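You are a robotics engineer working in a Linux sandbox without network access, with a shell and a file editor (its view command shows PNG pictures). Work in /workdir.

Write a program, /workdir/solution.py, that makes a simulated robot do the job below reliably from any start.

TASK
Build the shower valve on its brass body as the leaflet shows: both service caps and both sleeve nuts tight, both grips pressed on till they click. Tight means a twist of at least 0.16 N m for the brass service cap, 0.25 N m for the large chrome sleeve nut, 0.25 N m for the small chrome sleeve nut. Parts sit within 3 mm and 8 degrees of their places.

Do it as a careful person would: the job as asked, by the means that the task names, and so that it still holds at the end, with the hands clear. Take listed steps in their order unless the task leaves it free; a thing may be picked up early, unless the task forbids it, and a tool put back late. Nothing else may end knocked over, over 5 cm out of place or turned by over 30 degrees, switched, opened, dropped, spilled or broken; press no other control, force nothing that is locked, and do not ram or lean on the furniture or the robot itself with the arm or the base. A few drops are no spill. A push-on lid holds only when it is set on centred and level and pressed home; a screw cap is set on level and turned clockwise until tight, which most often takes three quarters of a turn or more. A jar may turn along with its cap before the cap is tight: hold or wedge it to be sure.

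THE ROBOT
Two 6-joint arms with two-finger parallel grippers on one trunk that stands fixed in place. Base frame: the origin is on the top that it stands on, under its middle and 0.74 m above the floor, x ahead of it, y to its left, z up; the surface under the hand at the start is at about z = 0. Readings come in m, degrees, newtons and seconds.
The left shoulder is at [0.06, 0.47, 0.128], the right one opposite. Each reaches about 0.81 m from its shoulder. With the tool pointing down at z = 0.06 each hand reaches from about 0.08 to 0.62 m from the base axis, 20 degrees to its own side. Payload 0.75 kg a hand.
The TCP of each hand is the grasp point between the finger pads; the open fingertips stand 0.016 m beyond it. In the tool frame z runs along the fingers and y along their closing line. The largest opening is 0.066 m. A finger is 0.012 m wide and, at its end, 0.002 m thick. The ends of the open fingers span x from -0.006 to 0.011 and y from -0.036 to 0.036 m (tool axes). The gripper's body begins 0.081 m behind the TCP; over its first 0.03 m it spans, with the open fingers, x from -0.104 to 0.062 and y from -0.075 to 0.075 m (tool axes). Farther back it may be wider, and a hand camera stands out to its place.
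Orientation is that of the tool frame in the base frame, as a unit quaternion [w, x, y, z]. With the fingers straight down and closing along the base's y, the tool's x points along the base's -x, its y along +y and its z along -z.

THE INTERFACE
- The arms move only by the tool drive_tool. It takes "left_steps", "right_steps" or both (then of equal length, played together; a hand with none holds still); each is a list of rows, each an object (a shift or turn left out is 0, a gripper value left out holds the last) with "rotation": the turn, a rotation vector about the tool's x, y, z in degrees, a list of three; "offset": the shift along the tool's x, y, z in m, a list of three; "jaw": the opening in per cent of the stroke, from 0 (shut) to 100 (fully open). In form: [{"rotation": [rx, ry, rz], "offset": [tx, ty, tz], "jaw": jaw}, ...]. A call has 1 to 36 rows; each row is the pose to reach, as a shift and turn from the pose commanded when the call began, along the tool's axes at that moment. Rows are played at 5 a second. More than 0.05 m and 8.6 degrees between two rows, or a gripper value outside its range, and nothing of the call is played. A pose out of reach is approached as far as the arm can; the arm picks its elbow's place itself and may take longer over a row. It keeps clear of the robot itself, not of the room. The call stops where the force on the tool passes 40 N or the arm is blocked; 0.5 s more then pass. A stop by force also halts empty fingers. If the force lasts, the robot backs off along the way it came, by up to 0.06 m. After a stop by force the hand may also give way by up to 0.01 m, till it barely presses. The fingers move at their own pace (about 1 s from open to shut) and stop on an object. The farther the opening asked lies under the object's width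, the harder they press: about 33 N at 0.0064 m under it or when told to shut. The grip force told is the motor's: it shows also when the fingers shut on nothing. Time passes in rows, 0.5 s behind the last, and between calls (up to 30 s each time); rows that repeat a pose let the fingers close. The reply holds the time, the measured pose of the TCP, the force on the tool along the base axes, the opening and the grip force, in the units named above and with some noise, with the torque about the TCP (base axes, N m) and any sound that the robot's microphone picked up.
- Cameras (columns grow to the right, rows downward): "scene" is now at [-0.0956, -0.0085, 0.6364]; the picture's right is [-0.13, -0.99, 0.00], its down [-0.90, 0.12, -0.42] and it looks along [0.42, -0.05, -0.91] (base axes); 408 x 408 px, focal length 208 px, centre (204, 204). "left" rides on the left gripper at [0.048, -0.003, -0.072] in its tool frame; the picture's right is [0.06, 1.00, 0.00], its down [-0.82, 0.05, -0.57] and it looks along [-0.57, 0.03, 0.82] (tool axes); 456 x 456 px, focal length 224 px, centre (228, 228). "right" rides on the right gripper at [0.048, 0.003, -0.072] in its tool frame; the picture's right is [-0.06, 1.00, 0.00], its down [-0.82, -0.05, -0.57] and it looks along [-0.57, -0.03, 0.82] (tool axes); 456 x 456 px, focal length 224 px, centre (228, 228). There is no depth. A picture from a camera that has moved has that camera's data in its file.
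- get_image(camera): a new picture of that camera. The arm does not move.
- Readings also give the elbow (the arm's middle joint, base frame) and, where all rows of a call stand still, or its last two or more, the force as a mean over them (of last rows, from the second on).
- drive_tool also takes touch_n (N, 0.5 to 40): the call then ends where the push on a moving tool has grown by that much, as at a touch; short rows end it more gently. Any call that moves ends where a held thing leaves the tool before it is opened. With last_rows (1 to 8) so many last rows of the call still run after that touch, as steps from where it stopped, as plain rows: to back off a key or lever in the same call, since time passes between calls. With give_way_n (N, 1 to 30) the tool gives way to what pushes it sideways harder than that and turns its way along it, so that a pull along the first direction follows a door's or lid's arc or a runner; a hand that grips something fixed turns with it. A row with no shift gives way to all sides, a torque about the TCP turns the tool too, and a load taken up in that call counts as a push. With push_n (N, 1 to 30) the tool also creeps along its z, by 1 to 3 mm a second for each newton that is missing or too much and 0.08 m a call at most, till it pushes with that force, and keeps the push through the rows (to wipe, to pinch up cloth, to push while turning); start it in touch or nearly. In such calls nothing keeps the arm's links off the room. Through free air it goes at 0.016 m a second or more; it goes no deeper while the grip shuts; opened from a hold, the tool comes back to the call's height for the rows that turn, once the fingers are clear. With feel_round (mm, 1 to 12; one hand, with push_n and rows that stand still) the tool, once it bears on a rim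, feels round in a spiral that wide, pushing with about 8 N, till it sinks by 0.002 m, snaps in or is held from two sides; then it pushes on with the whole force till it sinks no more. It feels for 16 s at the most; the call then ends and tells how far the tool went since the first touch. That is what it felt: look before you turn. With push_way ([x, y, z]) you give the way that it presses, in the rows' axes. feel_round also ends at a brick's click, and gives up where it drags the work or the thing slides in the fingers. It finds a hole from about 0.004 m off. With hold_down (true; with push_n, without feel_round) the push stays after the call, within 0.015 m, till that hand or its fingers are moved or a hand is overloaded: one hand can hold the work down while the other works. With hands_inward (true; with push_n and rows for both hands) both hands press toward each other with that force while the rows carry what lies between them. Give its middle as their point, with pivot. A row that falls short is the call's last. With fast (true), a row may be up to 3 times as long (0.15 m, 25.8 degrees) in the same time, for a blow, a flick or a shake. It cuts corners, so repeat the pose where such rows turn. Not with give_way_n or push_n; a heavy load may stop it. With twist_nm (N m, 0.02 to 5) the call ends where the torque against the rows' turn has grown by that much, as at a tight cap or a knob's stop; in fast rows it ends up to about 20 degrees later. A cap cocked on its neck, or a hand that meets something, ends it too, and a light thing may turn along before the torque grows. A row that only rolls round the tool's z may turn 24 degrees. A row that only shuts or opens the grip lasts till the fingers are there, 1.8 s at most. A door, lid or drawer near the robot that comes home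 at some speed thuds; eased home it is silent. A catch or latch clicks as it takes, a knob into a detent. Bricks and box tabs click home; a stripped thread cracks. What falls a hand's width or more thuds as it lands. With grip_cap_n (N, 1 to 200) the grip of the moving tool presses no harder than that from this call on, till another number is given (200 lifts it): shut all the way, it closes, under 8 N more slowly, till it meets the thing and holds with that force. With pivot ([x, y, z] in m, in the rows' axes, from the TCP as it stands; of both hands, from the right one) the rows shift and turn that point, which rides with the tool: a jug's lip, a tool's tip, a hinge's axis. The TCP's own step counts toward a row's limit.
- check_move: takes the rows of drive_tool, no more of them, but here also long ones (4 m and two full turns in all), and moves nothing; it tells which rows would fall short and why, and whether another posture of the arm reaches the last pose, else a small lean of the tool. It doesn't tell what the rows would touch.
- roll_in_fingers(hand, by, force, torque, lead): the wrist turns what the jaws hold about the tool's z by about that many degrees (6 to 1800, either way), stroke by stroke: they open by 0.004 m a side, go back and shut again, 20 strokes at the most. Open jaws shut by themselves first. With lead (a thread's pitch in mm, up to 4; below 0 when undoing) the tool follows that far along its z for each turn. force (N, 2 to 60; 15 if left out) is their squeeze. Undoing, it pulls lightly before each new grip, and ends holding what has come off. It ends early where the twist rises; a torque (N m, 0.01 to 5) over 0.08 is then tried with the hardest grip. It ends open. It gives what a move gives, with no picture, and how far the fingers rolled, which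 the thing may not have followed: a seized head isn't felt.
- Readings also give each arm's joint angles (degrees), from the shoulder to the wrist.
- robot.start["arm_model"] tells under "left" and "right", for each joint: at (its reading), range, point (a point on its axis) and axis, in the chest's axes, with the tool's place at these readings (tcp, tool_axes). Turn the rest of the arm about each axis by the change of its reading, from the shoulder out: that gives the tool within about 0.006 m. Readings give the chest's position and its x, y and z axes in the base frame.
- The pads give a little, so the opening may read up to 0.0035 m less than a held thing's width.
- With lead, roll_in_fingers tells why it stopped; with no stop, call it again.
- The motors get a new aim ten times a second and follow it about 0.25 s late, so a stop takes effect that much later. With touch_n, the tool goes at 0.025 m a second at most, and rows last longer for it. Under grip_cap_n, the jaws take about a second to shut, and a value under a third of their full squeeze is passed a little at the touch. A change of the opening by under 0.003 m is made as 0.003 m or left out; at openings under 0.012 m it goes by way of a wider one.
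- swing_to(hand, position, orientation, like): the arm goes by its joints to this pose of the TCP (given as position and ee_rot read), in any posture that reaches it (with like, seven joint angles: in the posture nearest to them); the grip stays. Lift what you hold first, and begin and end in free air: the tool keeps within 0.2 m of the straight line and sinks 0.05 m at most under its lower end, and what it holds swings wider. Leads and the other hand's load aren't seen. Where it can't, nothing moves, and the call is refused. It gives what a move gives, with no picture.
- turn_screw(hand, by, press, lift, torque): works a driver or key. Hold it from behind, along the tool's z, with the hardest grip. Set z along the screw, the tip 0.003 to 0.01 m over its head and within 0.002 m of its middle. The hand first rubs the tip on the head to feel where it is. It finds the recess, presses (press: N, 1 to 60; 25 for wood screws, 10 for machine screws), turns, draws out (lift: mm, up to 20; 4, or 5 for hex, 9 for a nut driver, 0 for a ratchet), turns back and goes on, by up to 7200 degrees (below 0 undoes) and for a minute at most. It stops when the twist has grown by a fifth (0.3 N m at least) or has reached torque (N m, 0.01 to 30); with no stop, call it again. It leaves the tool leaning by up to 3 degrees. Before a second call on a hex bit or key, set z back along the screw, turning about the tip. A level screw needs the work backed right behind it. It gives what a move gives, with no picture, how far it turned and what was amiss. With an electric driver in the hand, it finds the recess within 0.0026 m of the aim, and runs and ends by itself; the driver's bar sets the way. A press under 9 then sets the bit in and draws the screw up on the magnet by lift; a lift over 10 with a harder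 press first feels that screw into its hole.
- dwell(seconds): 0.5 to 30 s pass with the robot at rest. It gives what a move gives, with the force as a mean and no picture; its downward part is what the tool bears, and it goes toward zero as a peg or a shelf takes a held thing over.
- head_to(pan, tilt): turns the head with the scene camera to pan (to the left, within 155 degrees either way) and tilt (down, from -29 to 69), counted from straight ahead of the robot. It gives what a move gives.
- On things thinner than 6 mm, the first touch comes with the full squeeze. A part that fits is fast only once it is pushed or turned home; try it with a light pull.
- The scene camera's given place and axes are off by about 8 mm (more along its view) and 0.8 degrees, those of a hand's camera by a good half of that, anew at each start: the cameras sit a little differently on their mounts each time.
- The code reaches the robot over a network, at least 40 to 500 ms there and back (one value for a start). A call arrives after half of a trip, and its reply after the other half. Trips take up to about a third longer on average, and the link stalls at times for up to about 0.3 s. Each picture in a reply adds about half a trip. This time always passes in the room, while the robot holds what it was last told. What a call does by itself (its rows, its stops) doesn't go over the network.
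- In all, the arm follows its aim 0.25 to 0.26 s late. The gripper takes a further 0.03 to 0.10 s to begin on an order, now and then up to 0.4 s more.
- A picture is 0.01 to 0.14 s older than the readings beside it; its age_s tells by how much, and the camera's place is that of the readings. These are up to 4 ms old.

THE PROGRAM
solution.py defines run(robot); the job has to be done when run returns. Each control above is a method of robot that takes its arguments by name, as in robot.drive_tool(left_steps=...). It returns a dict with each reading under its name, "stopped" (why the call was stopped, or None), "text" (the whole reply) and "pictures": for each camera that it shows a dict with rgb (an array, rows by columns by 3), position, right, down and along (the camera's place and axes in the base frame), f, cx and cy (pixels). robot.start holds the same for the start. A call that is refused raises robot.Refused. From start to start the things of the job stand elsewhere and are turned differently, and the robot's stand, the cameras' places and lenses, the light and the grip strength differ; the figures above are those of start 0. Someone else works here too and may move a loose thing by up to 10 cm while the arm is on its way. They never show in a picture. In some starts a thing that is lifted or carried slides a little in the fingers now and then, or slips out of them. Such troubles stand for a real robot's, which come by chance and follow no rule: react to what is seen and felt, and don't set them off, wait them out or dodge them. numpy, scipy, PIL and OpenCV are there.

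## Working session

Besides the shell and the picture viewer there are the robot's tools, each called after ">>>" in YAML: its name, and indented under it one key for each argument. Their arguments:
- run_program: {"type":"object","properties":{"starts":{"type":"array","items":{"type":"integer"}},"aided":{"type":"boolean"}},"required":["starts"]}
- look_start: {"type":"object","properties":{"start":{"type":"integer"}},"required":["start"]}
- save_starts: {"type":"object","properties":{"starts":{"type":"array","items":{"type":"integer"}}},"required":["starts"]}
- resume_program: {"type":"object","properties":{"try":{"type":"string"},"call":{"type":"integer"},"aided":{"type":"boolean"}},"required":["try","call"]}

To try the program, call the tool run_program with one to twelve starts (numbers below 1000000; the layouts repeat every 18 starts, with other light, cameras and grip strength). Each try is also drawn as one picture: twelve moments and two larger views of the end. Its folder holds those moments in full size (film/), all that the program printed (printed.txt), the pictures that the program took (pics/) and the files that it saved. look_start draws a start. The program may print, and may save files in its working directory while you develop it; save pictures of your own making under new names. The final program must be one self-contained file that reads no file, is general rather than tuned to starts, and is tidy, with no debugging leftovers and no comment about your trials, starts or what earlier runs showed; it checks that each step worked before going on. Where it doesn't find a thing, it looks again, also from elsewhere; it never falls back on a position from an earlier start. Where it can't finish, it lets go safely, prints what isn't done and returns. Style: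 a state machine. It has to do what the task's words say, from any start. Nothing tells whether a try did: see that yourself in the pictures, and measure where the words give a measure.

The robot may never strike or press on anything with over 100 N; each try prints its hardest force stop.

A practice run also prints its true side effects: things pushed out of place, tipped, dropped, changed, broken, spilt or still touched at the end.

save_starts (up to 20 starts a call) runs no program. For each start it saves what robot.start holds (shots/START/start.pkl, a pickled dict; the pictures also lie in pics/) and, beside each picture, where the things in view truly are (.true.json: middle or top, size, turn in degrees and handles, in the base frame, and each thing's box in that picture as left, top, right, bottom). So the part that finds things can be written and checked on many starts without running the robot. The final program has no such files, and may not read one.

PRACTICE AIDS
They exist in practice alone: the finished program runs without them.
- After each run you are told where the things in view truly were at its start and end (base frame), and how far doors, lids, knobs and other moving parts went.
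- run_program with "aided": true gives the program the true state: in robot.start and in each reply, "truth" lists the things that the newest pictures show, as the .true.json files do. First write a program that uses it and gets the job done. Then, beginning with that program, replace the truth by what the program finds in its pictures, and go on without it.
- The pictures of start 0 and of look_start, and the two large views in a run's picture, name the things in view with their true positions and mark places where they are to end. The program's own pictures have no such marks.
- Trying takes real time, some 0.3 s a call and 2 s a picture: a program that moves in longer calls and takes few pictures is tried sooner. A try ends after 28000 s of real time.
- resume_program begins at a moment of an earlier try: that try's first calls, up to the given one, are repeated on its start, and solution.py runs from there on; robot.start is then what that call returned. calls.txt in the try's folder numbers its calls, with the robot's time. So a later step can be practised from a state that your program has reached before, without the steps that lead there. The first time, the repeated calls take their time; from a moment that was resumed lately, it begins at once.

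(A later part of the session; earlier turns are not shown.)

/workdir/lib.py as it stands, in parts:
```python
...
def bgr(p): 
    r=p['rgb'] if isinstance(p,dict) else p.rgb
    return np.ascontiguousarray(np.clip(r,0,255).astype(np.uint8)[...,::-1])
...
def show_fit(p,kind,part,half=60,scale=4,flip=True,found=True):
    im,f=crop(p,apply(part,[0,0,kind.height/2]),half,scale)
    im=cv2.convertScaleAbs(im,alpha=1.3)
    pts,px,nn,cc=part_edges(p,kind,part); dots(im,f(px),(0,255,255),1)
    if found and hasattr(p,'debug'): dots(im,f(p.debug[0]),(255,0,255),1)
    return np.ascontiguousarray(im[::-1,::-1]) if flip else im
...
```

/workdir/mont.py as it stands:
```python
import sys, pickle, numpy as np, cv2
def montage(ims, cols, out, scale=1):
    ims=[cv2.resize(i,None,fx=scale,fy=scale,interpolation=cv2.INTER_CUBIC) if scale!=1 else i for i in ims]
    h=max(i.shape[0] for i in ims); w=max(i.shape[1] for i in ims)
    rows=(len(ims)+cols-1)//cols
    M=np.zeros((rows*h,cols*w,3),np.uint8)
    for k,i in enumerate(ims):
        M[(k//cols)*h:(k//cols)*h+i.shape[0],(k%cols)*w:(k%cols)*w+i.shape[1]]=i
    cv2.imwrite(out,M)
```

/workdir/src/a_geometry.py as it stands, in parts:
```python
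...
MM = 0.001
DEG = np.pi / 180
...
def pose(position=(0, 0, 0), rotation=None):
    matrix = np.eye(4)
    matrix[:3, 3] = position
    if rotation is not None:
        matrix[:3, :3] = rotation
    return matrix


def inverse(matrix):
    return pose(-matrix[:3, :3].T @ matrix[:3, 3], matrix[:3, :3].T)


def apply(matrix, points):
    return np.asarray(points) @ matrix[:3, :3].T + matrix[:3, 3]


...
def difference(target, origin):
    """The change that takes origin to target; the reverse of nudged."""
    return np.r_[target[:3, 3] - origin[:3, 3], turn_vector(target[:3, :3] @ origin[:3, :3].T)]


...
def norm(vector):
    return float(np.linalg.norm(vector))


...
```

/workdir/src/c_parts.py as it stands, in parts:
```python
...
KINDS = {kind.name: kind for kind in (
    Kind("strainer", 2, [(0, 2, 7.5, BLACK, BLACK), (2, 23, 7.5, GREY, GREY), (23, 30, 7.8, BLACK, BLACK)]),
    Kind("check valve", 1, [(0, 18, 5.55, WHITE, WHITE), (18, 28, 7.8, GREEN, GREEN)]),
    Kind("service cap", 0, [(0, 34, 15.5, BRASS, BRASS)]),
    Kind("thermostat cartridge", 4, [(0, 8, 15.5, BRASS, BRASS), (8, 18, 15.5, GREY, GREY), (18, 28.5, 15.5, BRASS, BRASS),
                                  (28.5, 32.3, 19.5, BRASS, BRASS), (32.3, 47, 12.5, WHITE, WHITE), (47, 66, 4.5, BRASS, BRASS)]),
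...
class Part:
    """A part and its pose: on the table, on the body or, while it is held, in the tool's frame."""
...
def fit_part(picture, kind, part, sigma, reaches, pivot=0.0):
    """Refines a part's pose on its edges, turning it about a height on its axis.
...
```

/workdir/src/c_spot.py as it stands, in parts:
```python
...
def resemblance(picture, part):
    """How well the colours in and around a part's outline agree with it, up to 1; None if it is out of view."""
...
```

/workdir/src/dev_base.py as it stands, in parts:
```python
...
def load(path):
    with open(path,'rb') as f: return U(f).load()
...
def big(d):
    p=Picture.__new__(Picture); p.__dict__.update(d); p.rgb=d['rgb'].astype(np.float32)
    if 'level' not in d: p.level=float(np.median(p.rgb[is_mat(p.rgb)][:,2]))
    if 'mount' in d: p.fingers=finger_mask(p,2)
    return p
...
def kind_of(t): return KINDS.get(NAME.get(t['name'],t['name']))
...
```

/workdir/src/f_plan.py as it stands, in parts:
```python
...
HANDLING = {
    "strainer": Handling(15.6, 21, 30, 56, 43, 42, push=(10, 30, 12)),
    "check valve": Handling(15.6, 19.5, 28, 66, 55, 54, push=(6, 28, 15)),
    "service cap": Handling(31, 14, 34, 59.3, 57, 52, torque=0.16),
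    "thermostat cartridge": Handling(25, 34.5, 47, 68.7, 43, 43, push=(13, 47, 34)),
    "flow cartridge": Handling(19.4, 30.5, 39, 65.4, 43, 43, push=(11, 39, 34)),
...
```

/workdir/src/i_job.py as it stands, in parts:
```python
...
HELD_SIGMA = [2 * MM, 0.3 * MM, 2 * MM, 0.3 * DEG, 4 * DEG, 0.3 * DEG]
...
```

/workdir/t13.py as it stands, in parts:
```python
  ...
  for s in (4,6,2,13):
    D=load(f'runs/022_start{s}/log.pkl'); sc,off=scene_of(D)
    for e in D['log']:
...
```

```bash
cd /workdir; cut -c1-150 runs/023_start2/events.txt | head -230
```

```text
0s #0 survey strainer None
120s #57 choose strainer None
120s #57 approach strainer left tilt 0 r 0.33
138s #60 grasp strainer left
146s #66    truth [0.179, 0.246, 0.015] tilt 0 foot 0.00 yaw -77.00
146s #66 !! it is not between the fingers
146s #66 recover strainer left
147s #67 choose strainer left
147s #67 approach strainer left tilt 0 r 0.33
150s #69 choose strainer left
150s #69 approach strainer left tilt 0 r 0.50
156s #71 grasp strainer left
164s #77    truth [0.438, 0.126, 0.015] tilt 0 foot 0.00 yaw -104.00
166s #79    truth [0.438, 0.126, 0.015] tilt 1 foot 0.00 yaw -104.00
168s #80 carry strainer left
172s #81 set_on strainer left
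172s #82    truth [0.255, 0.069, 0.09] tilt 1 foot 0.07 yaw -127.00
181s #89       F0 z62.2 xy0.4,-0.0 aim0.0,0.0 read[1.4, -1.9, 3.5]  
182s #90       F0 z61.9 xy0.5,-0.0 aim0.0,0.0 read[1.1, -1.0, 9.2]  
184s #91       F3 z57.9 xy0.9,0.2 aim0.0,0.0 read[0.9, -0.6, 3.5]  
185s #92       F1 z55.8 xy1.0,0.1 aim0.0,0.0 read[1.0, -0.9, 4.4]  
186s #93       F1 z52.3 xy1.2,-0.0 aim0.0,0.0 read[-0.9, 2.4, 3.2]  
188s #94       F1 z48.6 xy1.1,0.2 aim0.0,0.0 read[0.2, 0.7, 3.7]  
189s #95       F0 z45.3 xy1.3,0.2 aim0.0,0.0 read[-0.3, 1.4, 5.0]  
190s #96       F0 z43.5 xy1.3,0.3 aim0.0,0.0 read[0.0, 0.4, 9.8]  
192s #97       F2 z43.4 xy1.5,0.2 aim0.0,0.0 read[1.0, -1.2, 14.6]  
193s #98       F5 z43.4 xy1.6,0.3 aim0.0,0.0 read[0.2, 1.7, 14.9]  
194s #99       F8 z43.3 xy1.5,0.3 aim0.0,0.0 read[-0.8, 0.9, 16.9]  
196s #100       F12 z43.2 xy1.5,0.3 aim0.0,0.0 read[-1.2, 3.5, 18.6]  
197s #101       F12 z43.0 xy1.5,0.5 aim0.0,0.0 read[-1.5, 2.0, 19.1]  
198s #102       F12 z43.0 xy1.6,0.4 aim0.0,0.0 read[-2.8, 5.6, 19.1]  
199s #103       F0 z43.7 xy1.4,0.3 aim0.0,0.0 read[-3.0, 5.9, -3.6]  
203s #105 inspect strainer left
203s #106    truth [0.255, 0.07, 0.057] tilt 0 foot 0.04 yaw -129.00
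203s #106 next_step strainer left
203s #106 choose strainer left
203s #106 approach strainer right tilt 16 r 0.54
217s #109 choose strainer right
217s #109 approach strainer left tilt 0 r 0.25
229s #112 grasp strainer left
237s #118    truth [0.179, 0.246, 0.015] tilt 0 foot 0.00 yaw -77.00
239s #120    truth [0.179, 0.246, 0.015] tilt 0 foot 0.00 yaw -77.00
241s #121 carry strainer left
248s #122 set_on strainer left
248s #123    truth [0.255, -0.07, 0.093] tilt 1 foot 0.08 yaw 128.00
257s #130       F0 z61.6 xy-0.3,-0.7 aim0.0,0.0 read[6.2, -19.7, 2.4]  
259s #131       F2 z60.4 xy0.5,-0.1 aim0.0,0.0 read[-2.0, 6.2, -3.5]  
260s #132       F3 z56.0 xy0.7,0.7 aim0.0,0.0 read[8.1, -20.0, 2.2]  
261s #133       F1 z56.1 xy0.9,0.2 aim0.0,0.0 read[3.9, -10.6, 1.3]  
263s #134       F4 z54.1 xy0.7,0.3 aim0.0,0.0 read[4.9, -13.8, 1.9]  
264s #135       F5 z48.0 xy0.7,0.7 aim0.0,0.0 read[8.1, -21.6, 2.3]  
265s #136       F3 z43.9 xy0.7,0.9 aim0.0,0.0 read[7.6, -20.6, 1.7]  
266s #137       F2 z41.8 xy0.7,0.7 aim0.0,0.0 read[6.9, -22.0, 3.9]  
268s #138       F3 z41.8 xy0.7,0.7 aim0.0,0.0 read[7.3, -19.6, 5.3]  
269s #139       F4 z41.7 xy0.7,0.5 aim0.0,0.0 read[7.3, -19.7, 5.7]  
270s #140       F5 z45.7 xy0.7,0.6 aim0.0,0.0 read[-5.3, 18.3, -2.8]  
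272s #141       F9 z45.4 xy0.7,0.7 aim0.0,0.0 read[1.1, -2.8, 2.9]  
273s #142       F11 z41.8 xy0.8,0.9 aim0.0,0.0 read[-5.1, 15.1, -0.5]  
274s #143       F11 z41.8 xy0.9,0.8 aim0.0,0.0 read[2.6, -8.5, 6.8]  
276s #144       F12 z41.8 xy0.9,0.8 aim0.0,0.0 read[5.5, -15.0, 10.8]  
277s #145       F12 z41.8 xy0.9,0.7 aim0.0,0.0 read[6.3, -13.9, 10.7]  
278s #146       F0 z49.9 xy1.0,-0.0 aim0.0,0.0 read[-5.7, 14.5, -3.7]  
281s #148 inspect strainer left
281s #149    truth [0.255, -0.07, 0.057] tilt 0 foot 0.04 yaw 117.00
281s #149 next_step strainer left
281s #149 choose check valve left
281s #149 approach check valve left tilt 0 r 0.26
288s #151 grasp check valve left
296s #157    truth [0.325, 0.417, 0.014] tilt 0 foot 0.00 yaw 136.00
298s #159    truth [0.325, 0.417, 0.014] tilt 2 foot 0.00 yaw 137.00
300s #160 carry check valve left
305s #161 set_on check valve left
305s #162    truth [0.255, 0.068, 0.103] tilt 2 foot 0.09 yaw 90.00
315s #169       F0 z74.2 xy-0.3,-0.1 aim0.0,0.0 read[0.3, -1.2, 4.4]  
316s #170       F0 z72.1 xy-0.5,0.7 aim0.0,0.0 read[0.6, -1.5, 4.4]  
317s #171       F1 z71.2 xy0.1,0.3 aim0.0,0.0 read[1.0, 0.4, 7.1]  
319s #172       F3 z67.0 xy-0.3,0.8 aim0.0,0.0 read[-0.2, 1.3, 2.3]  
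320s #173       F1 z63.9 xy-0.1,0.4 aim0.0,0.0 read[0.6, -2.7, 3.4]  
321s #174       F0 z61.1 xy0.2,0.2 aim0.0,0.0 read[0.5, -0.6, 4.1]  
323s #175       F1 z57.4 xy0.2,0.2 aim0.0,0.0 read[0.3, -0.6, 4.7]  
324s #176       F1 z55.4 xy0.3,0.3 aim0.0,0.0 read[1.2, -0.7, 10.0]  
325s #177       F2 z55.2 xy0.4,0.2 aim0.0,0.0 read[-0.5, 2.2, 10.2]  
326s #178       F6 z55.0 xy0.7,0.2 aim0.0,0.0 read[1.0, -0.9, 17.5]  
328s #179       F9 z55.0 xy0.7,0.3 aim0.0,0.0 read[0.7, -1.1, 19.1]  
329s #180       F12 z55.1 xy0.8,0.4 aim0.0,0.0 read[0.5, 0.7, 20.7]  
330s #181       F15 z55.0 xy0.8,0.4 aim0.0,0.0 read[-0.4, 3.6, 21.6]  
332s #182       F15 z55.0 xy0.8,0.5 aim0.0,0.0 read[-0.8, 3.2, 20.3]  
333s #183       F0 z56.5 xy0.6,0.4 aim0.0,0.0 read[-1.7, 5.0, -3.7]  
336s #185 inspect check valve left
336s #186    truth [0.255, 0.07, 0.068] tilt 0 foot 0.05 yaw 89.00
336s #186 next_step check valve left
336s #186 choose check valve left
336s #186 approach check valve left tilt 8 r 0.38
339s #188 grasp check valve left
348s #194    truth [0.239, 0.133, 0.014] tilt 0 foot 0.00 yaw -54.00
356s #201    truth [0.238, 0.133, 0.014] tilt 1 foot 0.00 yaw -54.00
358s #202 carry check valve left
362s #203 set_on check valve left
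362s #204    truth [0.257, -0.07, 0.121] tilt 2 foot 0.11 yaw -41.00
371s #211       F0 z78.7 xy-0.6,0.2 aim0.0,0.0 read[1.0, -3.6, 2.3]  
373s #212       F0 z72.1 xy-0.9,1.5 aim0.0,0.0 read[3.4, -9.2, 3.0]  
374s #213       F0 z69.1 xy0.3,0.6 aim0.0,0.0 read[-2.3, 5.6, 1.0]  
375s #214       F0 z66.5 xy0.5,0.2 aim0.0,0.0 read[0.9, -2.2, 3.5]  
376s #215       F0 z64.0 xy0.3,0.9 aim0.0,0.0 read[1.5, -3.9, 3.5]  
378s #216       F0 z55.7 xy0.2,1.1 aim0.0,0.0 read[-2.4, 8.1, 1.0]  
379s #217       F0 z53.4 xy1.1,-0.5 aim0.0,0.0 read[2.7, -5.0, 17.1]  
380s #218       F1 z53.4 xy1.2,-0.6 aim0.0,0.0 read[1.3, -5.5, 16.8]  
382s #219       F2 z53.4 xy1.2,-0.6 aim0.0,0.0 read[-3.6, 11.8, 12.5]  
383s #220       F3 z53.3 xy1.3,-0.5 aim0.0,0.0 read[-2.7, 6.8, 14.6]  
384s #221       F4 z53.3 xy1.3,-0.5 aim0.0,0.0 read[0.1, 1.0, 18.8]  
386s #222       F5 z53.3 xy1.3,-0.6 aim0.0,0.0 read[-0.2, -0.4, 18.9]  
387s #223       F5 z53.3 xy1.3,-0.6 aim0.0,0.0 read[1.6, -2.7, 20.8]  
388s #224       F6 z53.2 xy1.3,-0.6 aim0.0,0.0 read[-4.7, 13.5, 16.7]  
389s #225       F7 z53.1 xy1.4,-0.6 aim0.0,0.0 read[1.1, -2.6, 22.5]  
391s #226       F8 z52.9 xy1.4,-0.8 aim0.0,0.0 read[-4.0, 12.4, 16.4]  
392s #227       F8 z52.9 xy1.4,-0.7 aim0.0,0.0 read[-2.6, 7.3, 18.9]  
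393s #228       F9 z52.8 xy1.4,-0.6 aim0.0,0.0 read[-5.2, 14.7, 18.3]  
395s #229       F10 z52.7 xy1.6,-0.5 aim0.0,0.0 read[-2.7, 7.2, 19.3]  
396s #230       F10 z52.7 xy1.7,-0.5 aim0.0,0.0 read[-3.4, 7.6, 18.8]  
397s #231       F11 z52.7 xy1.6,-0.5 aim0.0,0.0 read[-4.3, 10.8, 19.3]  
399s #232       F11 z52.4 xy1.7,-0.5 aim0.0,0.0 read[2.4, -6.9, 26.1]  
400s #233       F11 z52.4 xy1.9,-0.5 aim0.0,0.0 read[-3.1, 10.1, 20.7]  
401s #234       F12 z52.4 xy1.9,-0.4 aim0.0,0.0 read[-3.6, 8.8, 20.3]  
402s #235       F12 z52.4 xy1.9,-0.4 aim0.0,0.0 read[-3.4, 8.5, 20.6]  
404s #236       F12 z52.4 xy1.9,-0.4 aim0.0,0.0 read[-1.5, 5.3, 22.8]  
405s #237       F12 z52.4 xy1.9,-0.4 aim0.0,0.0 read[-0.4, 2.0, 25.3]  
406s #238       F13 z52.4 xy1.9,-0.4 aim0.0,0.0 read[-1.4, 3.2, 23.8]  
408s #239       F13 z52.4 xy1.9,-0.4 aim0.0,0.0 read[0.1, 0.8, 26.4]  
409s #240       F13 z52.3 xy1.9,-0.4 aim0.0,0.0 read[-0.4, 1.3, 26.9]  
410s #241       F13 z52.3 xy2.0,-0.4 aim0.0,0.0 read[1.5, -6.6, 30.1]  
411s #242       F0 z52.4 xy1.9,-0.3 aim0.0,0.0 read[-3.6, 9.2, 8.6]  
416s #244 inspect check valve left
416s #245    truth [0.255, -0.07, 0.068] tilt 0 foot 0.05 yaw -41.00
416s #245 next_step check valve left
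416s #245 choose service cap left
416s #245 approach service cap left tilt 0 r 0.21
421s #247 grasp service cap left
430s #253    truth [0.142, 0.272, 0.017] tilt 0 foot 0.00 yaw 62.00
432s #255    truth [0.141, 0.272, 0.017] tilt 0 foot 0.00 yaw 62.00
434s #256 carry service cap left
438s #257 set_on service cap left
438s #258    truth [0.254, 0.071, 0.118] tilt 0 foot 0.10 yaw 75.00
448s #265       F0 z88.3 xy0.0,-0.1 aim0.0,0.0 read[0.3, -0.9, 2.9]  
449s #266       F1 z86.0 xy-0.3,0.2 aim0.0,0.0 read[0.8, -2.2, 3.6]  
450s #267       F2 z83.4 xy-0.0,0.2 aim0.0,0.0 read[0.8, -0.2, 3.0]  
451s #268       F1 z82.0 xy-0.4,0.6 aim0.0,0.0 read[0.6, -1.4, 2.8]  
453s #269       F3 z78.6 xy-1.0,0.6 aim0.0,0.0 read[-1.2, 2.2, 1.3]  
454s #270       F2 z77.0 xy-0.2,0.1 aim0.0,0.0 read[-0.4, -0.5, 3.1]  
455s #271       F3 z74.5 xy-0.1,-0.3 aim0.0,0.0 read[0.6, -0.4, 3.0]  
456s #272       F3 z71.4 xy-0.3,0.1 aim0.0,0.0 read[0.4, -1.8, 3.5]  
458s #273       F2 z68.6 xy-0.1,0.7 aim0.0,0.0 read[-0.5, 1.9, 2.8]  
459s #274       F2 z67.3 xy0.6,-0.1 aim0.0,0.0 read[0.6, -0.3, 3.8]  
460s #275       F3 z63.9 xy-0.1,1.0 aim0.0,0.0 read[0.7, -0.5, 3.1]  
462s #276       F2 z61.7 xy0.1,0.4 aim0.0,0.0 read[0.0, -0.9, 3.7]  
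463s #277       F2 z59.6 xy1.0,0.7 aim0.0,0.0 read[1.4, -2.0, 3.0]  
464s #278       F3 z58.4 xy1.1,0.7 aim0.0,0.0 read[0.6, -0.2, 3.0]  
466s #279       F2 z56.1 xy1.3,0.7 aim0.0,0.0 read[-1.5, 0.8, 5.0]  
467s #280       F0 z56.1 xy1.3,0.7 aim0.0,0.0 read[1.5, -2.1, 7.3]  
470s #282 inspect service cap left
470s #283    truth [0.255, 0.07, 0.073] tilt 0 foot 0.06 yaw 75.00
470s #283 tighten service cap left
477s #285    truth [0.255, 0.07, 0.073] tilt 0 foot 0.06 yaw 75.00
635s #357    truth [0.255, 0.07, 0.069] tilt 0 foot 0.05 yaw 75.00
635s #357 next_step service cap left
635s #357 choose service cap left
635s #357 approach service cap left tilt 8 r 0.47
641s #359 grasp service cap left
650s #365    truth [0.474, 0.225, 0.017] tilt 0 foot 0.00 yaw -39.00
652s #367    truth [0.473, 0.225, 0.017] tilt 0 foot 0.00 yaw -39.00
654s #368 carry service cap left
659s #369 set_on service cap left
659s #370    truth [0.258, -0.072, 0.114] tilt 0 foot 0.10 yaw -72.00
668s #377       F0 z86.3 xy-1.2,0.1 aim0.0,0.0 read[1.6, -6.8, -0.6]  
670s #378       F2 z82.3 xy-1.1,-0.1 aim0.0,0.0 read[6.2, -17.0, 2.4]  
671s #379       F1 z80.1 xy-1.1,0.1 aim0.0,0.0 read[6.3, -17.4, 1.8]  
672s #380       F1 z78.1 xy-0.8,0.1 aim0.0,0.0 read[5.3, -15.5, 1.2]  
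674s #381       F1 z74.7 xy-0.6,0.1 aim0.0,0.0 read[6.5, -16.8, 2.5]  
675s #382       F1 z69.8 xy-0.8,1.2 aim0.0,0.0 read[6.1, -17.6, 1.4]  
676s #383       F0 z67.6 xy-0.3,-0.6 aim0.0,0.0 read[4.4, -12.5, 1.1]  
678s #384       F0 z67.6 xy-0.5,-0.2 aim0.0,0.0 read[1.0, -3.4, 0.8]  
679s #385       F2 z65.6 xy-0.6,0.5 aim0.0,0.0 read[1.6, -4.1, -0.7]  
680s #386       F2 z64.2 xy-0.5,0.4 aim0.0,0.0 read[3.5, -11.3, 6.1]  
681s #387       F3 z63.9 xy-0.4,0.1 aim0.0,0.0 read[4.9, -12.7, 7.8]  
683s #388       F5 z63.9 xy-0.5,0.3 aim0.0,0.0 read[-2.8, 6.2, 0.7]  
684s #389       F5 z59.0 xy0.5,2.6 aim0.0,0.0 read[4.2, -11.2, 6.3]  
685s #390       F3 z58.9 xy0.6,2.6 aim0.0,0.0 read[-0.5, -2.7, 12.1]  
687s #391       F5 z58.9 xy0.6,2.6 aim0.0,0.0 read[-0.2, -0.9, 11.4]  
688s #392       F7 z58.9 xy0.6,2.6 aim0.0,0.0 read[0.4, -0.5, 11.8]  
689s #393       F8 z58.8 xy0.6,2.7 aim0.0,0.0 read[1.0, -0.9, 13.9]  
690s #394       F8 z58.9 xy0.6,2.7 aim0.0,0.0 read[-1.7, 4.9, 11.8]  
692s #395       F0 z60.4 xy0.8,2.3 aim0.0,0.0 read[-5.4, 17.1, -5.0]  
696s #397 inspect service cap left
696s #398    truth [0.255, -0.07, 0.073] tilt 0 foot 0.06 yaw -75.00
696s #398 tighten service cap left
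711s #402    truth [0.255, -0.07, 0.073] tilt 0 foot 0.06 yaw -75.00
870s #474    truth [0.255, -0.07, 0.069] tilt 0 foot 0.05 yaw -73.00
870s #474 next_step service cap right
870s #474 choose thermostat cartridge right
870s #474 approach thermostat cartridge left tilt 0 r 0.55
886s #478 grasp thermostat cartridge left
895s #484    truth [0.426, 0.055, 0.033] tilt 0 foot 0.00 yaw -178.00
902s #490    truth [0.424, 0.054, 0.033] tilt 0 foot 0.00 yaw -178.00
906s #491 !! the left hand was stopped: stopped in row 10 (left hand): the held thing left the tool; the commanded pose is now the measured one
906s #491 recover thermostat cartridge left
907s #492 choose thermostat cartridge left
907s #492 !! it was not seen
907s #492 recover thermostat cartridge left
909s #493 choose thermostat cartridge left
909s #493 !! it was not seen
909s #493 recover thermostat cartridge left
910s #494 choose thermostat cartridge left
910s #494 !! it was not seen
910s #494 recover thermostat cartridge left
911s #495 choose thermostat cartridge left
911s #495 !! it was not seen
911s #495 recover thermostat cartridge left
913s #496 choose thermostat cartridge left
913s #496 !! it was not seen
913s #496 recover thermostat cartridge left
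914s #497 choose thermostat cartridge left
914s #497 !! it was not seen
914s #497 recover thermostat cartridge left
915s #498 choose thermostat cartridge left
915s #498 !! it was not seen
915s #498 recover thermostat cartridge left
916s #499 choose thermostat cartridge left
916s #499 !! it was not seen
916s #499 recover thermostat cartridge left
918s #500 choose thermostat cartridge left
918s #500 !! it was not seen
```

```bash
cd /workdir; cat > mv.py <<'E'
from lib import *
D=load(sys.argv[1]+'/log.pkl'); a,b=map(float,sys.argv[2:4])
for m in D['moves']:
    if a<=m['t']<=b: print(f"{m['t']:.0f} n{m['n']} miss",difference(m['tool'],m['target'])[:3]/MM,'z %.1f'%(m['tool'][2,3]/MM),'cmd-q',(m['cmd']-m['q'])/DEG,'roll %.0f'%(m['q'][5]/DEG),'push %.0f'%m['push'],'F',m['F'],'Tz',m['T'][2],'op %.1f'%(m['opening']/MM),'STOP' if m['stopped'] else '')
E
python3 mv.py runs/023_start2 545 600; echo; python3 mv.py runs/023_start2 884 907
cat > pv.py <<'E'
from lib import *
D=load(sys.argv[1]+'/log.pkl'); a,b=map(float,sys.argv[2:4]); ims=[]
for e in D['log']:
    if a<=e['t']<=b:
        im=np.ascontiguousarray(cv2.convertScaleAbs(bgr(e['pic']),alpha=1.2)[::-1,::-1]); cv2.putText(im,f"{e['t']:.0f} {e['tag']} {e['kind']}",(5,450),0,0.5,(0,255,255)); ims.append(im)
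montage(ims,min(4,len(ims)),'v/pv.png')
E
python3 pv.py runs/023_start2 880 910
```

```text
555 n54 miss [ 1.14  0.32 -4.81] z 78.2 cmd-q [-0.36  0.13  0.52 -0.56  0.07  0.74] roll 160 push 4 F [1.1, 0.2, 2.7] Tz 0.01 op 30.4 
556 n2 miss [ 1.14  0.32 -4.71] z 78.3 cmd-q [-0.37 -0.2   0.32 -0.56  0.06 -0.15] roll 160 push 0 F [3.9, -6.0, 1.4] Tz -0.08 op 30.4 
567 n41 miss [-1.95  1.07 -6.22] z 76.8 cmd-q [-0.04 -0.27  0.1  -0.58 -0.17  0.3 ] roll -160 push 0 F [1.6, -4.1, 1.1] Tz 0.05 op 47.4 
574 n54 miss [ 3.14 -0.58 -5.54] z 76.1 cmd-q [ 0. -0.  0.  0.  0.  0.] roll -36 push 4 F [0.1, 1.6, 0.3] Tz -0.11 op 31.1 STOP
576 n3 miss [ 3.11 -0.69 -6.37] z 76.1 cmd-q [-0.59 -0.22  0.09 -0.45  1.19  1.77] roll -36 push 4 F [3.26, -3.42, -0.66] Tz 0.07 op 30.8 
577 n3 miss [ 3.11 -0.69 -6.37] z 76.1 cmd-q [-0.59 -0.22  0.08 -0.45  1.19  1.43] roll -36 push 4 F [2.95, -2.35, -0.61] Tz 0.05 op 30.8 
578 n3 miss [ 3.1  -0.69 -6.36] z 76.1 cmd-q [-0.63 -0.27  0.16 -0.36  1.09  1.97] roll -36 push 4 F [4.4, -6.09, 0.0] Tz 0.02 op 30.8 
579 n3 miss [ 3.1  -0.69 -6.36] z 76.1 cmd-q [-0.63 -0.27  0.16 -0.36  1.09  1.46] roll -36 push 4 F [4.98, -7.15, 0.06] Tz 0.06 op 30.8 
581 n3 miss [ 3.1  -0.69 -6.36] z 76.1 cmd-q [-0.63 -0.27  0.16 -0.36  1.09  1.46] roll -36 push 4 F [5.09, -7.23, 0.24] Tz 0.04 op 30.8 
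582 n3 miss [ 3.1  -0.69 -6.36] z 76.1 cmd-q [-0.63 -0.27  0.16 -0.36  1.09  1.46] roll -36 push 4 F [4.98, -7.41, -0.21] Tz 0.04 op 30.8 
583 n2 miss [ 2.8  -0.49 -6.34] z 76.1 cmd-q [-0.6  -0.66  0.03 -0.36  0.89  0.92] roll -37 push 0 F [4.6, -7.8, -1.9] Tz -0.03 op 30.8 
589 n17 miss [-3.28  0.33 -5.89] z 76.6 cmd-q [-0.13 -0.48 -0.16  0.09  0.17  0.85] roll -160 push 0 F [-0.7, 1.6, -3.2] Tz -0.02 op 46.7 
592 n54 miss [ 1.25  2.19 -4.39] z 76.8 cmd-q [ 0. -0. -0. -0.  0.  0.] roll -156 push 4 F [-0.5, 1.6, 0.1] Tz -0.24 op 30.6 STOP
593 n3 miss [ 1.25  2.09 -5.71] z 76.8 cmd-q [-0.64 -0.4   0.09 -0.2  -0.05  1.43] roll -156 push 4 F [4.48, -6.18, 1.32] Tz -0.09 op 30.4 
594 n3 miss [ 1.25  2.09 -5.72] z 76.7 cmd-q [-0.62 -0.34 -0.02 -0.24  0.09  1.38] roll -156 push 4 F [5.04, -5.58, 0.76] Tz -0.05 op 30.4 
596 n3 miss [ 1.26  2.09 -5.74] z 76.7 cmd-q [-0.6  -0.27 -0.12 -0.29  0.24  1.41] roll -156 push 4 F [4.73, -6.14, 0.6] Tz -0.05 op 30.4 
597 n3 miss [ 1.26  2.19 -5.74] z 76.7 cmd-q [-0.61 -0.25 -0.15 -0.29  0.25  1.41] roll -156 push 4 F [4.58, -5.54, 0.13] Tz -0.04 op 30.4 
598 n3 miss [ 1.26  2.19 -5.74] z 76.7 cmd-q [-0.61 -0.26 -0.15 -0.29  0.25  1.6 ] roll -156 push 4 F [4.62, -5.56, 0.0] Tz -0.06 op 30.4 
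600 n3 miss [ 1.26  2.19 -5.74] z 76.7 cmd-q [-0.61 -0.26 -0.15 -0.29  0.25  1.41] roll -156 push 4 F [4.2, -5.1, 0.29] Tz -0.04 op 30.4 

886 n24 miss [-0.19  4.79  0.27] z 94.3 cmd-q [-0.34  1.   -1.26  0.23  0.33  1.43] roll -1 push 0 F [-2.9, 2.0, 1.2] Tz 0.04 op 66.0 
888 n6 miss [ 0.35  5.96 -0.91] z 93.1 cmd-q [-0.67  0.69 -1.95  0.5   0.5   1.37] roll -0 push 0 F [-7.1, 9.1, -3.1] Tz 0.05 op 40.9 
890 n6 miss [-0.49  0.4   1.39] z 83.3 cmd-q [-0.42  0.95 -1.11  0.31  0.09  1.34] roll 0 push 0 F [1.1, -2.0, 3.9] Tz 0.01 op 40.9 
892 n6 miss [ 0.1  -0.12  0.85] z 70.7 cmd-q [-0.37  0.96 -1.02  0.35  0.09  1.61] roll 0 push 0 F [1.8, -1.6, 3.4] Tz -0.02 op 40.9 
894 n5 miss [-0.8   0.66 -0.26] z 59.9 cmd-q [-0.29  1.08 -1.33  0.31  0.14  1.44] roll 1 push 0 F [2.1, -2.0, 3.6] Tz 0.0 op 40.9 
895 n5 miss [1.9  0.7  1.16] z 51.7 cmd-q [-0.45  0.96 -0.87  0.38 -0.09  1.31] roll 1 push 0 F [1.0, -1.3, 3.7] Tz 0.09 op 40.9 
897 n3 miss [ 0.86  1.44 -2.78] z 47.7 cmd-q [-0.55  0.25 -0.88  0.41 -0.11  1.2 ] roll 1 push 0 F [5.22, -6.05, 2.28] Tz -0.01 op 40.9 
898 n3 miss [ 0.66  1.34 -2.78] z 47.7 cmd-q [-0.63  0.28 -1.26  0.41  0.24  1.13] roll 1 push 0 F [3.71, -3.74, 0.25] Tz -0.02 op 40.9 
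899 n3 miss [-0.63  1.23 -2.75] z 47.8 cmd-q [-0.62  0.42 -1.85  0.46  0.58  1.13] roll 1 push 0 F [-4.71, 5.43, -2.7] Tz -0.02 op 40.9 
901 n3 miss [-0.87 -0.04 -0.45] z 50.1 cmd-q [-0.51  0.57 -1.99  0.41  0.68  1.26] roll 1 push 0 F [-6.49, 7.94, -2.35] Tz 0.01 op 40.9 
906 n10 miss [ 0.25 -1.45  2.09] z 96.1 cmd-q [ 0.  0. -0. -0.  0. -0.] roll 1 push 0 F [-5.4, 6.9, -2.0] Tz 0.01 op 0.0 STOP
```

View /workdir/v/pv.png

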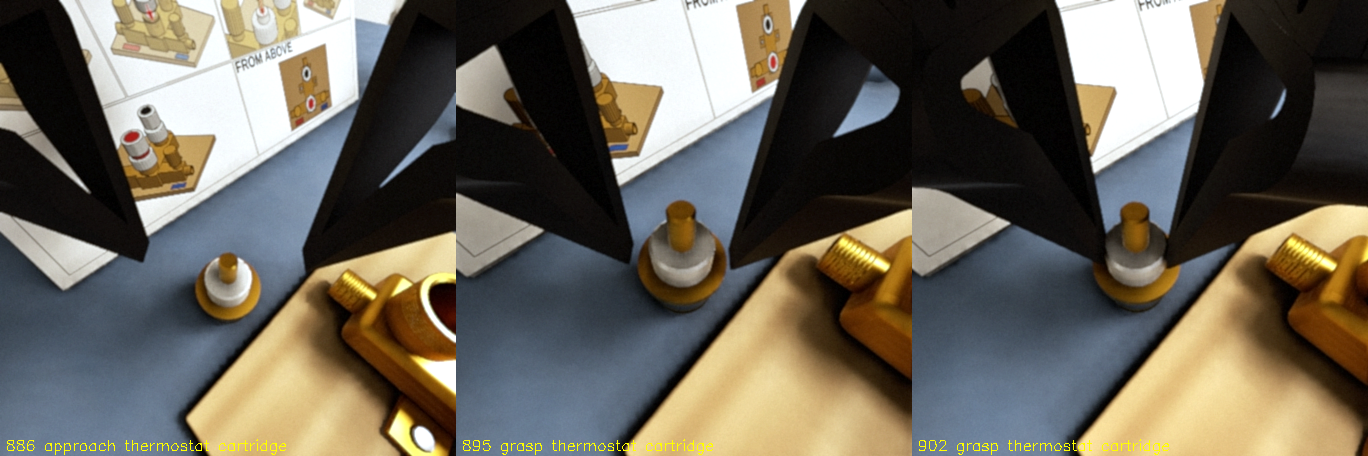

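```bash
cd /workdir; cat > mv2.py <<'E'
from lib import *
D=load(sys.argv[1]+'/log.pkl'); a,b=map(float,sys.argv[2:4])
for m in D['moves']:
    if a<=m['t']<=b: print(f"{m['t']:.0f} n{m['n']:<2d} miss",(difference(m['tool'],m['target'])[:3]/MM).round(1),'z %.1f'%(m['tool'][2,3]/MM),'trim',(m['trim'][:3]/MM).round(1),'c-q',((m['cmd']-m['q'])/DEG)[:5].round(1),'lead',(m['way']/DEG)[:3].round(1),'q',(m['q']/DEG)[1:3].round(0),'Fz',m['F'][2])
E
python3 mv2.py runs/023_start2 436 449; echo;python3 mv2.py runs/023_start2 468 530; echo; python3 mv2.py runs/023_start2 705 760;
```

```text
438 n16 miss [0.9 0.9 1.3] z 130.4 trim [0. 0. 0.] c-q [ 0.   0.1  0.6 -0.3 -0.6] lead [0.1 0.6 0.4] q [18. 84.] Fz 1.7
440 n3  miss [1.4 1.8 0.3] z 127.0 trim [-0.4 -0.2 -1.3] c-q [-0.2  0.3  0.4 -0.2 -0.5] lead [0.  0.6 0.4] q [18. 85.] Fz 2.9
441 n3  miss [ 0.9  0.3 -1.7] z 123.1 trim [-1.6 -1.6 -1.5] c-q [-0.2 -0.   0.5 -0.3 -0.5] lead [0.  0.6 0.4] q [19. 85.] Fz 2.9
442 n3  miss [-0.1 -0.  -2.3] z 120.5 trim [-2.4 -1.9 -0.2] c-q [-0.2 -0.1  0.2 -0.3 -0.1] lead [0.  0.6 0.4] q [19. 85.] Fz 3.2
444 n3  miss [-0.1  0.1 -0.6] z 120.3 trim [-2.3 -1.9  1.6] c-q [-0.1 -0.1  0.2 -0.3 -0.1] lead [0.  0.6 0.4] q [19. 85.] Fz 1.9
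445 n3  miss [-0.1 -0.   1.1] z 120.1 trim [-2.3 -2.   2.1] c-q [-0.1 -0.   0.4 -0.4 -0.4] lead [0.1 0.6 0.4] q [19. 85.] Fz 2.0
446 n3  miss [ 0.1 -0.4  2. ] z 119.1 trim [-2.2 -2.   1.3] c-q [-0.   0.1  0.5 -0.5 -0.5] lead [0.1 0.6 0.4] q [19. 85.] Fz 2.8
448 n3  miss [-0.1 -0.1  1.3] z 117.9 trim [-2.2 -2.   1.3] c-q [-0.   0.1  0.3 -0.5 -0.3] lead [0.1 0.6 0.4] q [19. 86.] Fz 2.9
449 n3  miss [-0.4  0.2  0.2] z 115.6 trim [-2.2 -2.   1.3] c-q [-0.   0.3  0.1 -0.5 -0.1] lead [0.1 0.6 0.4] q [19. 86.] Fz 3.6

470 n8  miss [-0.1 -1.6  0.5] z 118.1 trim [-2.2 -2.   1.3] c-q [ 0.  -1.3 -0.4 -0.6  0.3] lead [-0.1 -0.6 -0.4] q [19. 85.] Fz -6.4
477 n28 miss [0.2 0.8 0.3] z 118.2 trim [0. 0. 0.] c-q [ 0.2  0.3  0.1 -0.4 -0. ] lead [0.1 0.6 0.4] q [18. 87.] Fz 3.3
479 n4  miss [ 2.  -0.2  0.6] z 111.3 trim [ 0.9 -1.3 -0.3] c-q [ 0.   0.2  0.4 -0.4 -0.3] lead [0.1 0.6 0.4] q [19. 87.] Fz 2.4
480 n4  miss [ 1.9 -0.2  1.9] z 105.5 trim [-0.7 -1.2 -0.7] c-q [-0.1  0.2  0.7 -0.5 -0.6] lead [0.1 0.6 0.4] q [19. 87.] Fz 3.4
482 n4  miss [ 1.2  0.6 -0.7] z 95.9 trim [-2.2 -1.1 -2.3] c-q [-0.2  0.2  0.5 -0.4 -0.5] lead [0.1 0.6 0.4] q [20. 89.] Fz 3.9
483 n3  miss [0.8 0.1 0.6] z 92.4 trim [-3.1 -1.5 -1.7] c-q [-0.3  0.2  0.7 -0.4 -0.6] lead [0.1 0.6 0.4] q [20. 89.] Fz 5.2
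484 n3  miss [-0.9 -0.4 -0.4] z 86.6 trim [-3.7 -1.6 -2.2] c-q [-0.1  0.2  0.5 -0.5 -0.4] lead [0.1 0.6 0.4] q [20. 90.] Fz 3.6
499 n54 miss [ 1.   0.8 -1.4] z 84.3 trim [-3.7 -1.6 -2.2] c-q [-0.4  0.5  0.6 -0.4 -0.2] lead [0.1 0.6 0.4] q [20. 90.] Fz 7.9
500 n2  miss [ 1.   0.8 -1.4] z 84.3 trim [-3.7 -1.6 -2.2] c-q [-0.4  0.2  0.4 -0.4 -0.2] lead [0.1 0.6 0.4] q [20. 90.] Fz 3.2
511 n41 miss [-2.1  0.1 -3.4] z 82.2 trim [-3.7 -1.6 -2.2] c-q [-0.1  0.1  0.1 -0.3 -0. ] lead [0.1 0.6 0.4] q [21. 90.] Fz 1.5
528 n54 miss [ 0.5  1.  -3.6] z 80.7 trim [-3.7 -1.6 -2.2] c-q [-0.3  0.3  0.5 -0.6 -0.2] lead [0.1 0.6 0.4] q [21. 90.] Fz 6.1
529 n2  miss [ 0.5  1.  -3.6] z 80.7 trim [-3.7 -1.6 -2.2] c-q [-0.3 -0.1  0.3 -0.6 -0.2] lead [0.1 0.6 0.4] q [21. 90.] Fz 3.3

711 n38 miss [-1.3 -0.1  5.9] z 131.9 trim [0. 0. 0.] c-q [-0.1  0.9  0.2 -0.1 -0.1] lead [0.1 0.6 0.4] q [19. 83.] Fz 4.1
713 n5  miss [-1.   0.7  0.5] z 116.7 trim [ 0.4  0.6 -4.8] c-q [-0.1  1.1 -0.2  0.   0.4] lead [0.1 0.6 0.4] q [20. 85.] Fz 4.3
715 n4  miss [-0.4  0.7  0.3] z 109.3 trim [ 1.2  0.  -5.2] c-q [-0.2  1.   0.1  0.1  0.1] lead [0.1 0.6 0.4] q [20. 85.] Fz 4.1
716 n4  miss [ 0.1 -0.1 -1.3] z 100.3 trim [ 1.5 -0.6 -5.5] c-q [-0.2  0.9 -0.1  0.2  0.3] lead [0.1 0.6 0.4] q [21. 86.] Fz 2.9
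718 n4  miss [0.6 0.  0.1] z 94.4 trim [ 1.4 -0.5 -4.4] c-q [-0.2  1.  -0.1  0.2  0.4] lead [0.1 0.6 0.4] q [21. 87.] Fz 4.7
719 n4  miss [0.7 0.2 1.4] z 88.4 trim [ 0.9 -0.5 -4.5] c-q [-0.1  1.   0.1  0.3  0.2] lead [0.1 0.6 0.4] q [22. 87.] Fz 4.1
734 n54 miss [-0.   0.5  0.7] z 86.4 trim [ 0.9 -0.5 -4.5] c-q [-0.1  1.3  0.3  0.   0.2] lead [0.1 0.6 0.4] q [22. 87.] Fz 8.1
735 n2  miss [-0.   0.5  0.7] z 86.4 trim [ 0.9 -0.5 -4.5] c-q [-0.1  0.9  0.1  0.   0.2] lead [0.1 0.6 0.4] q [22. 87.] Fz 2.4
746 n41 miss [ 0.1 -1.4 -2.7] z 83.0 trim [ 0.9 -0.5 -4.5] c-q [-0.   0.6 -0.1  0.1  0.1] lead [0.1 0.6 0.4] q [22. 87.] Fz -0.8
```

```bash
cd /workdir; cat > t16.py <<'E'
from lib import *
import copy
ims=[]
for run in sys.argv[1:]:
  D=load(run+'/log.pkl')
  for e in D['log']:
    if e.get('held') is None or e['tag'] not in('grasp','set_on','align'): continue
    p=big(e['pic']); k=KINDS[e['kind']]; h=HANDLING[k.name]; tool=p.camera@inverse(p.mount); p.camera=p.mount
    H=e['held']; new,share=fit_part(p,k,H,HELD_SIGMA,(8,4,2.5,2),(h.tip+h.shoulder)/2)
    d=difference(new,H); W=pose(np.r_[np.round((e['body'][:2,3]-[0.005,0])/0.05)*0.05+[0.005,0],0])@inverse(e['body'])@tool
    t=min([t for t in e['truth'] if kind_of(t) is k],key=lambda t:norm(np.array(t['centre'])-W[:3,3]))
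    m=apply(inverse(W),t['centre'])
    print(f"{e['t']:.0f} {e['tag']:7s}{k.name[:10]:11s} foot",(d[:3]/MM).round(1),'pitch %.1f'%(d[4]/DEG),'share %.2f'%share,'res',*[round(resemblance(p,Part(k,x)) or -1,2) for x in (H,new)],'| truth-prior',((m-Part(k,H).middle)/MM).round(1),'truth-fit',((m-Part(k,new).middle)/MM).round(1),'tilt',t['tilt'],'prior %.1f fit %.1f'%tuple(np.arccos((W@x)[2,2])/DEG for x in (H,new)))
    im=show_fit(p,k,new,70,2); cv2.putText(im,f"{e['t']:.0f}",(5,15),0,0.5,(0,255,255)); ims.append(im)
montage(ims[:36],6,'v/held.png')
E
python3 t16.py runs/023_start2
```

```text
166 grasp  strainer    foot [ 1.1 -0.1  2. ] pitch 0.7 share 0.60 res 0.69 0.79 | truth-prior [-0.4  0.3  0. ] truth-fit [-1.3  0.4 -2. ] tilt 1 prior 0.1 fit 0.7
172 set_on strainer    foot [0. 0. 0.] pitch 0.0 share 0.00 res 0.27 0.27 | truth-prior [-0.2 -0.3  2.7] truth-fit [-0.2 -0.3  2.7] tilt 1 prior 0.4 fit 0.4
239 grasp  strainer    foot [-0.4 -0.   0.8] pitch 0.0 share 0.47 res 0.57 0.56 | truth-prior [ 1.1 -0.5 -0. ] truth-fit [ 1.5 -0.5 -0.8] tilt 0 prior 0.1 fit 0.1
248 set_on strainer    foot [0. 0. 0.] pitch 0.0 share 0.00 res 0.52 0.52 | truth-prior [ 0.4  0.7 -0.3] truth-fit [ 0.4  0.7 -0.3] tilt 1 prior 0.7 fit 0.7
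298 grasp  check valv  foot [-0.6 -0.1  1.9] pitch -1.6 share 0.69 res 0.86 0.88 | truth-prior [-0.6  0.4  0.1] truth-fit [-0.4  0.5 -1.8] tilt 2 prior 0.1 fit 1.6
305 set_on check valv  foot [-0.3 -0.1  1.9] pitch -0.4 share 0.69 res 0.4 0.39 | truth-prior [-0.6 -0.8  1.9] truth-fit [-0.4 -0.8 -0.1] tilt 2 prior 0.4 fit 0.7
356 grasp  check valv  foot [-0.1 -0.2  2.4] pitch 2.0 share 0.69 res 0.67 0.67 | truth-prior [ 0.1 -0.9  0.5] truth-fit [ 0.6 -0.7 -1.9] tilt 1 prior 0.3 fit 2.2
362 set_on check valv  foot [ 0.3 -0.  -0.3] pitch 0.1 share 0.42 res 0.5 0.51 | truth-prior [ 0.1 -0.3  0.2] truth-fit [-0.2 -0.3  0.5] tilt 2 prior 1.2 fit 1.2
432 grasp  service ca  foot [0.5 0.1 1.6] pitch -1.7 share 0.68 res 0.8 0.85 | truth-prior [2.  0.1 0.7] truth-fit [ 1.   0.  -0.8] tilt 0 prior 0.2 fit 1.6
438 set_on service ca  foot [ 0.9 -0.3 -0.9] pitch -0.3 share 0.50 res 0.24 0.24 | truth-prior [ 1.5 -1.   0.1] truth-fit [ 0.4 -0.8  1.1] tilt 0 prior 0.2 fit 0.3
652 grasp  service ca  foot [-1.4 -0.1  3.7] pitch -5.5 share 0.79 res 0.83 0.88 | truth-prior [-1.   0.3  0.5] truth-fit [-1.3  0.4 -3. ] tilt 0 prior 0.1 fit 5.6
659 set_on service ca  foot [-1.3 -0.2  3.8] pitch -4.6 share 0.83 res 0.62 0.66 | truth-prior [-0.8 -0.4  2.4] truth-fit [-0.9 -0.3 -1.3] tilt 0 prior 0.4 fit 4.5
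902 grasp  thermostat  foot [-1.4 -0.1  1.3] pitch -1.3 share 0.51 res 0.71 0.75 | truth-prior [-0.5 -0.2  0.1] truth-fit [ 0.  -0.1 -1.2] tilt 0 prior 0.1 fit 1.3
```

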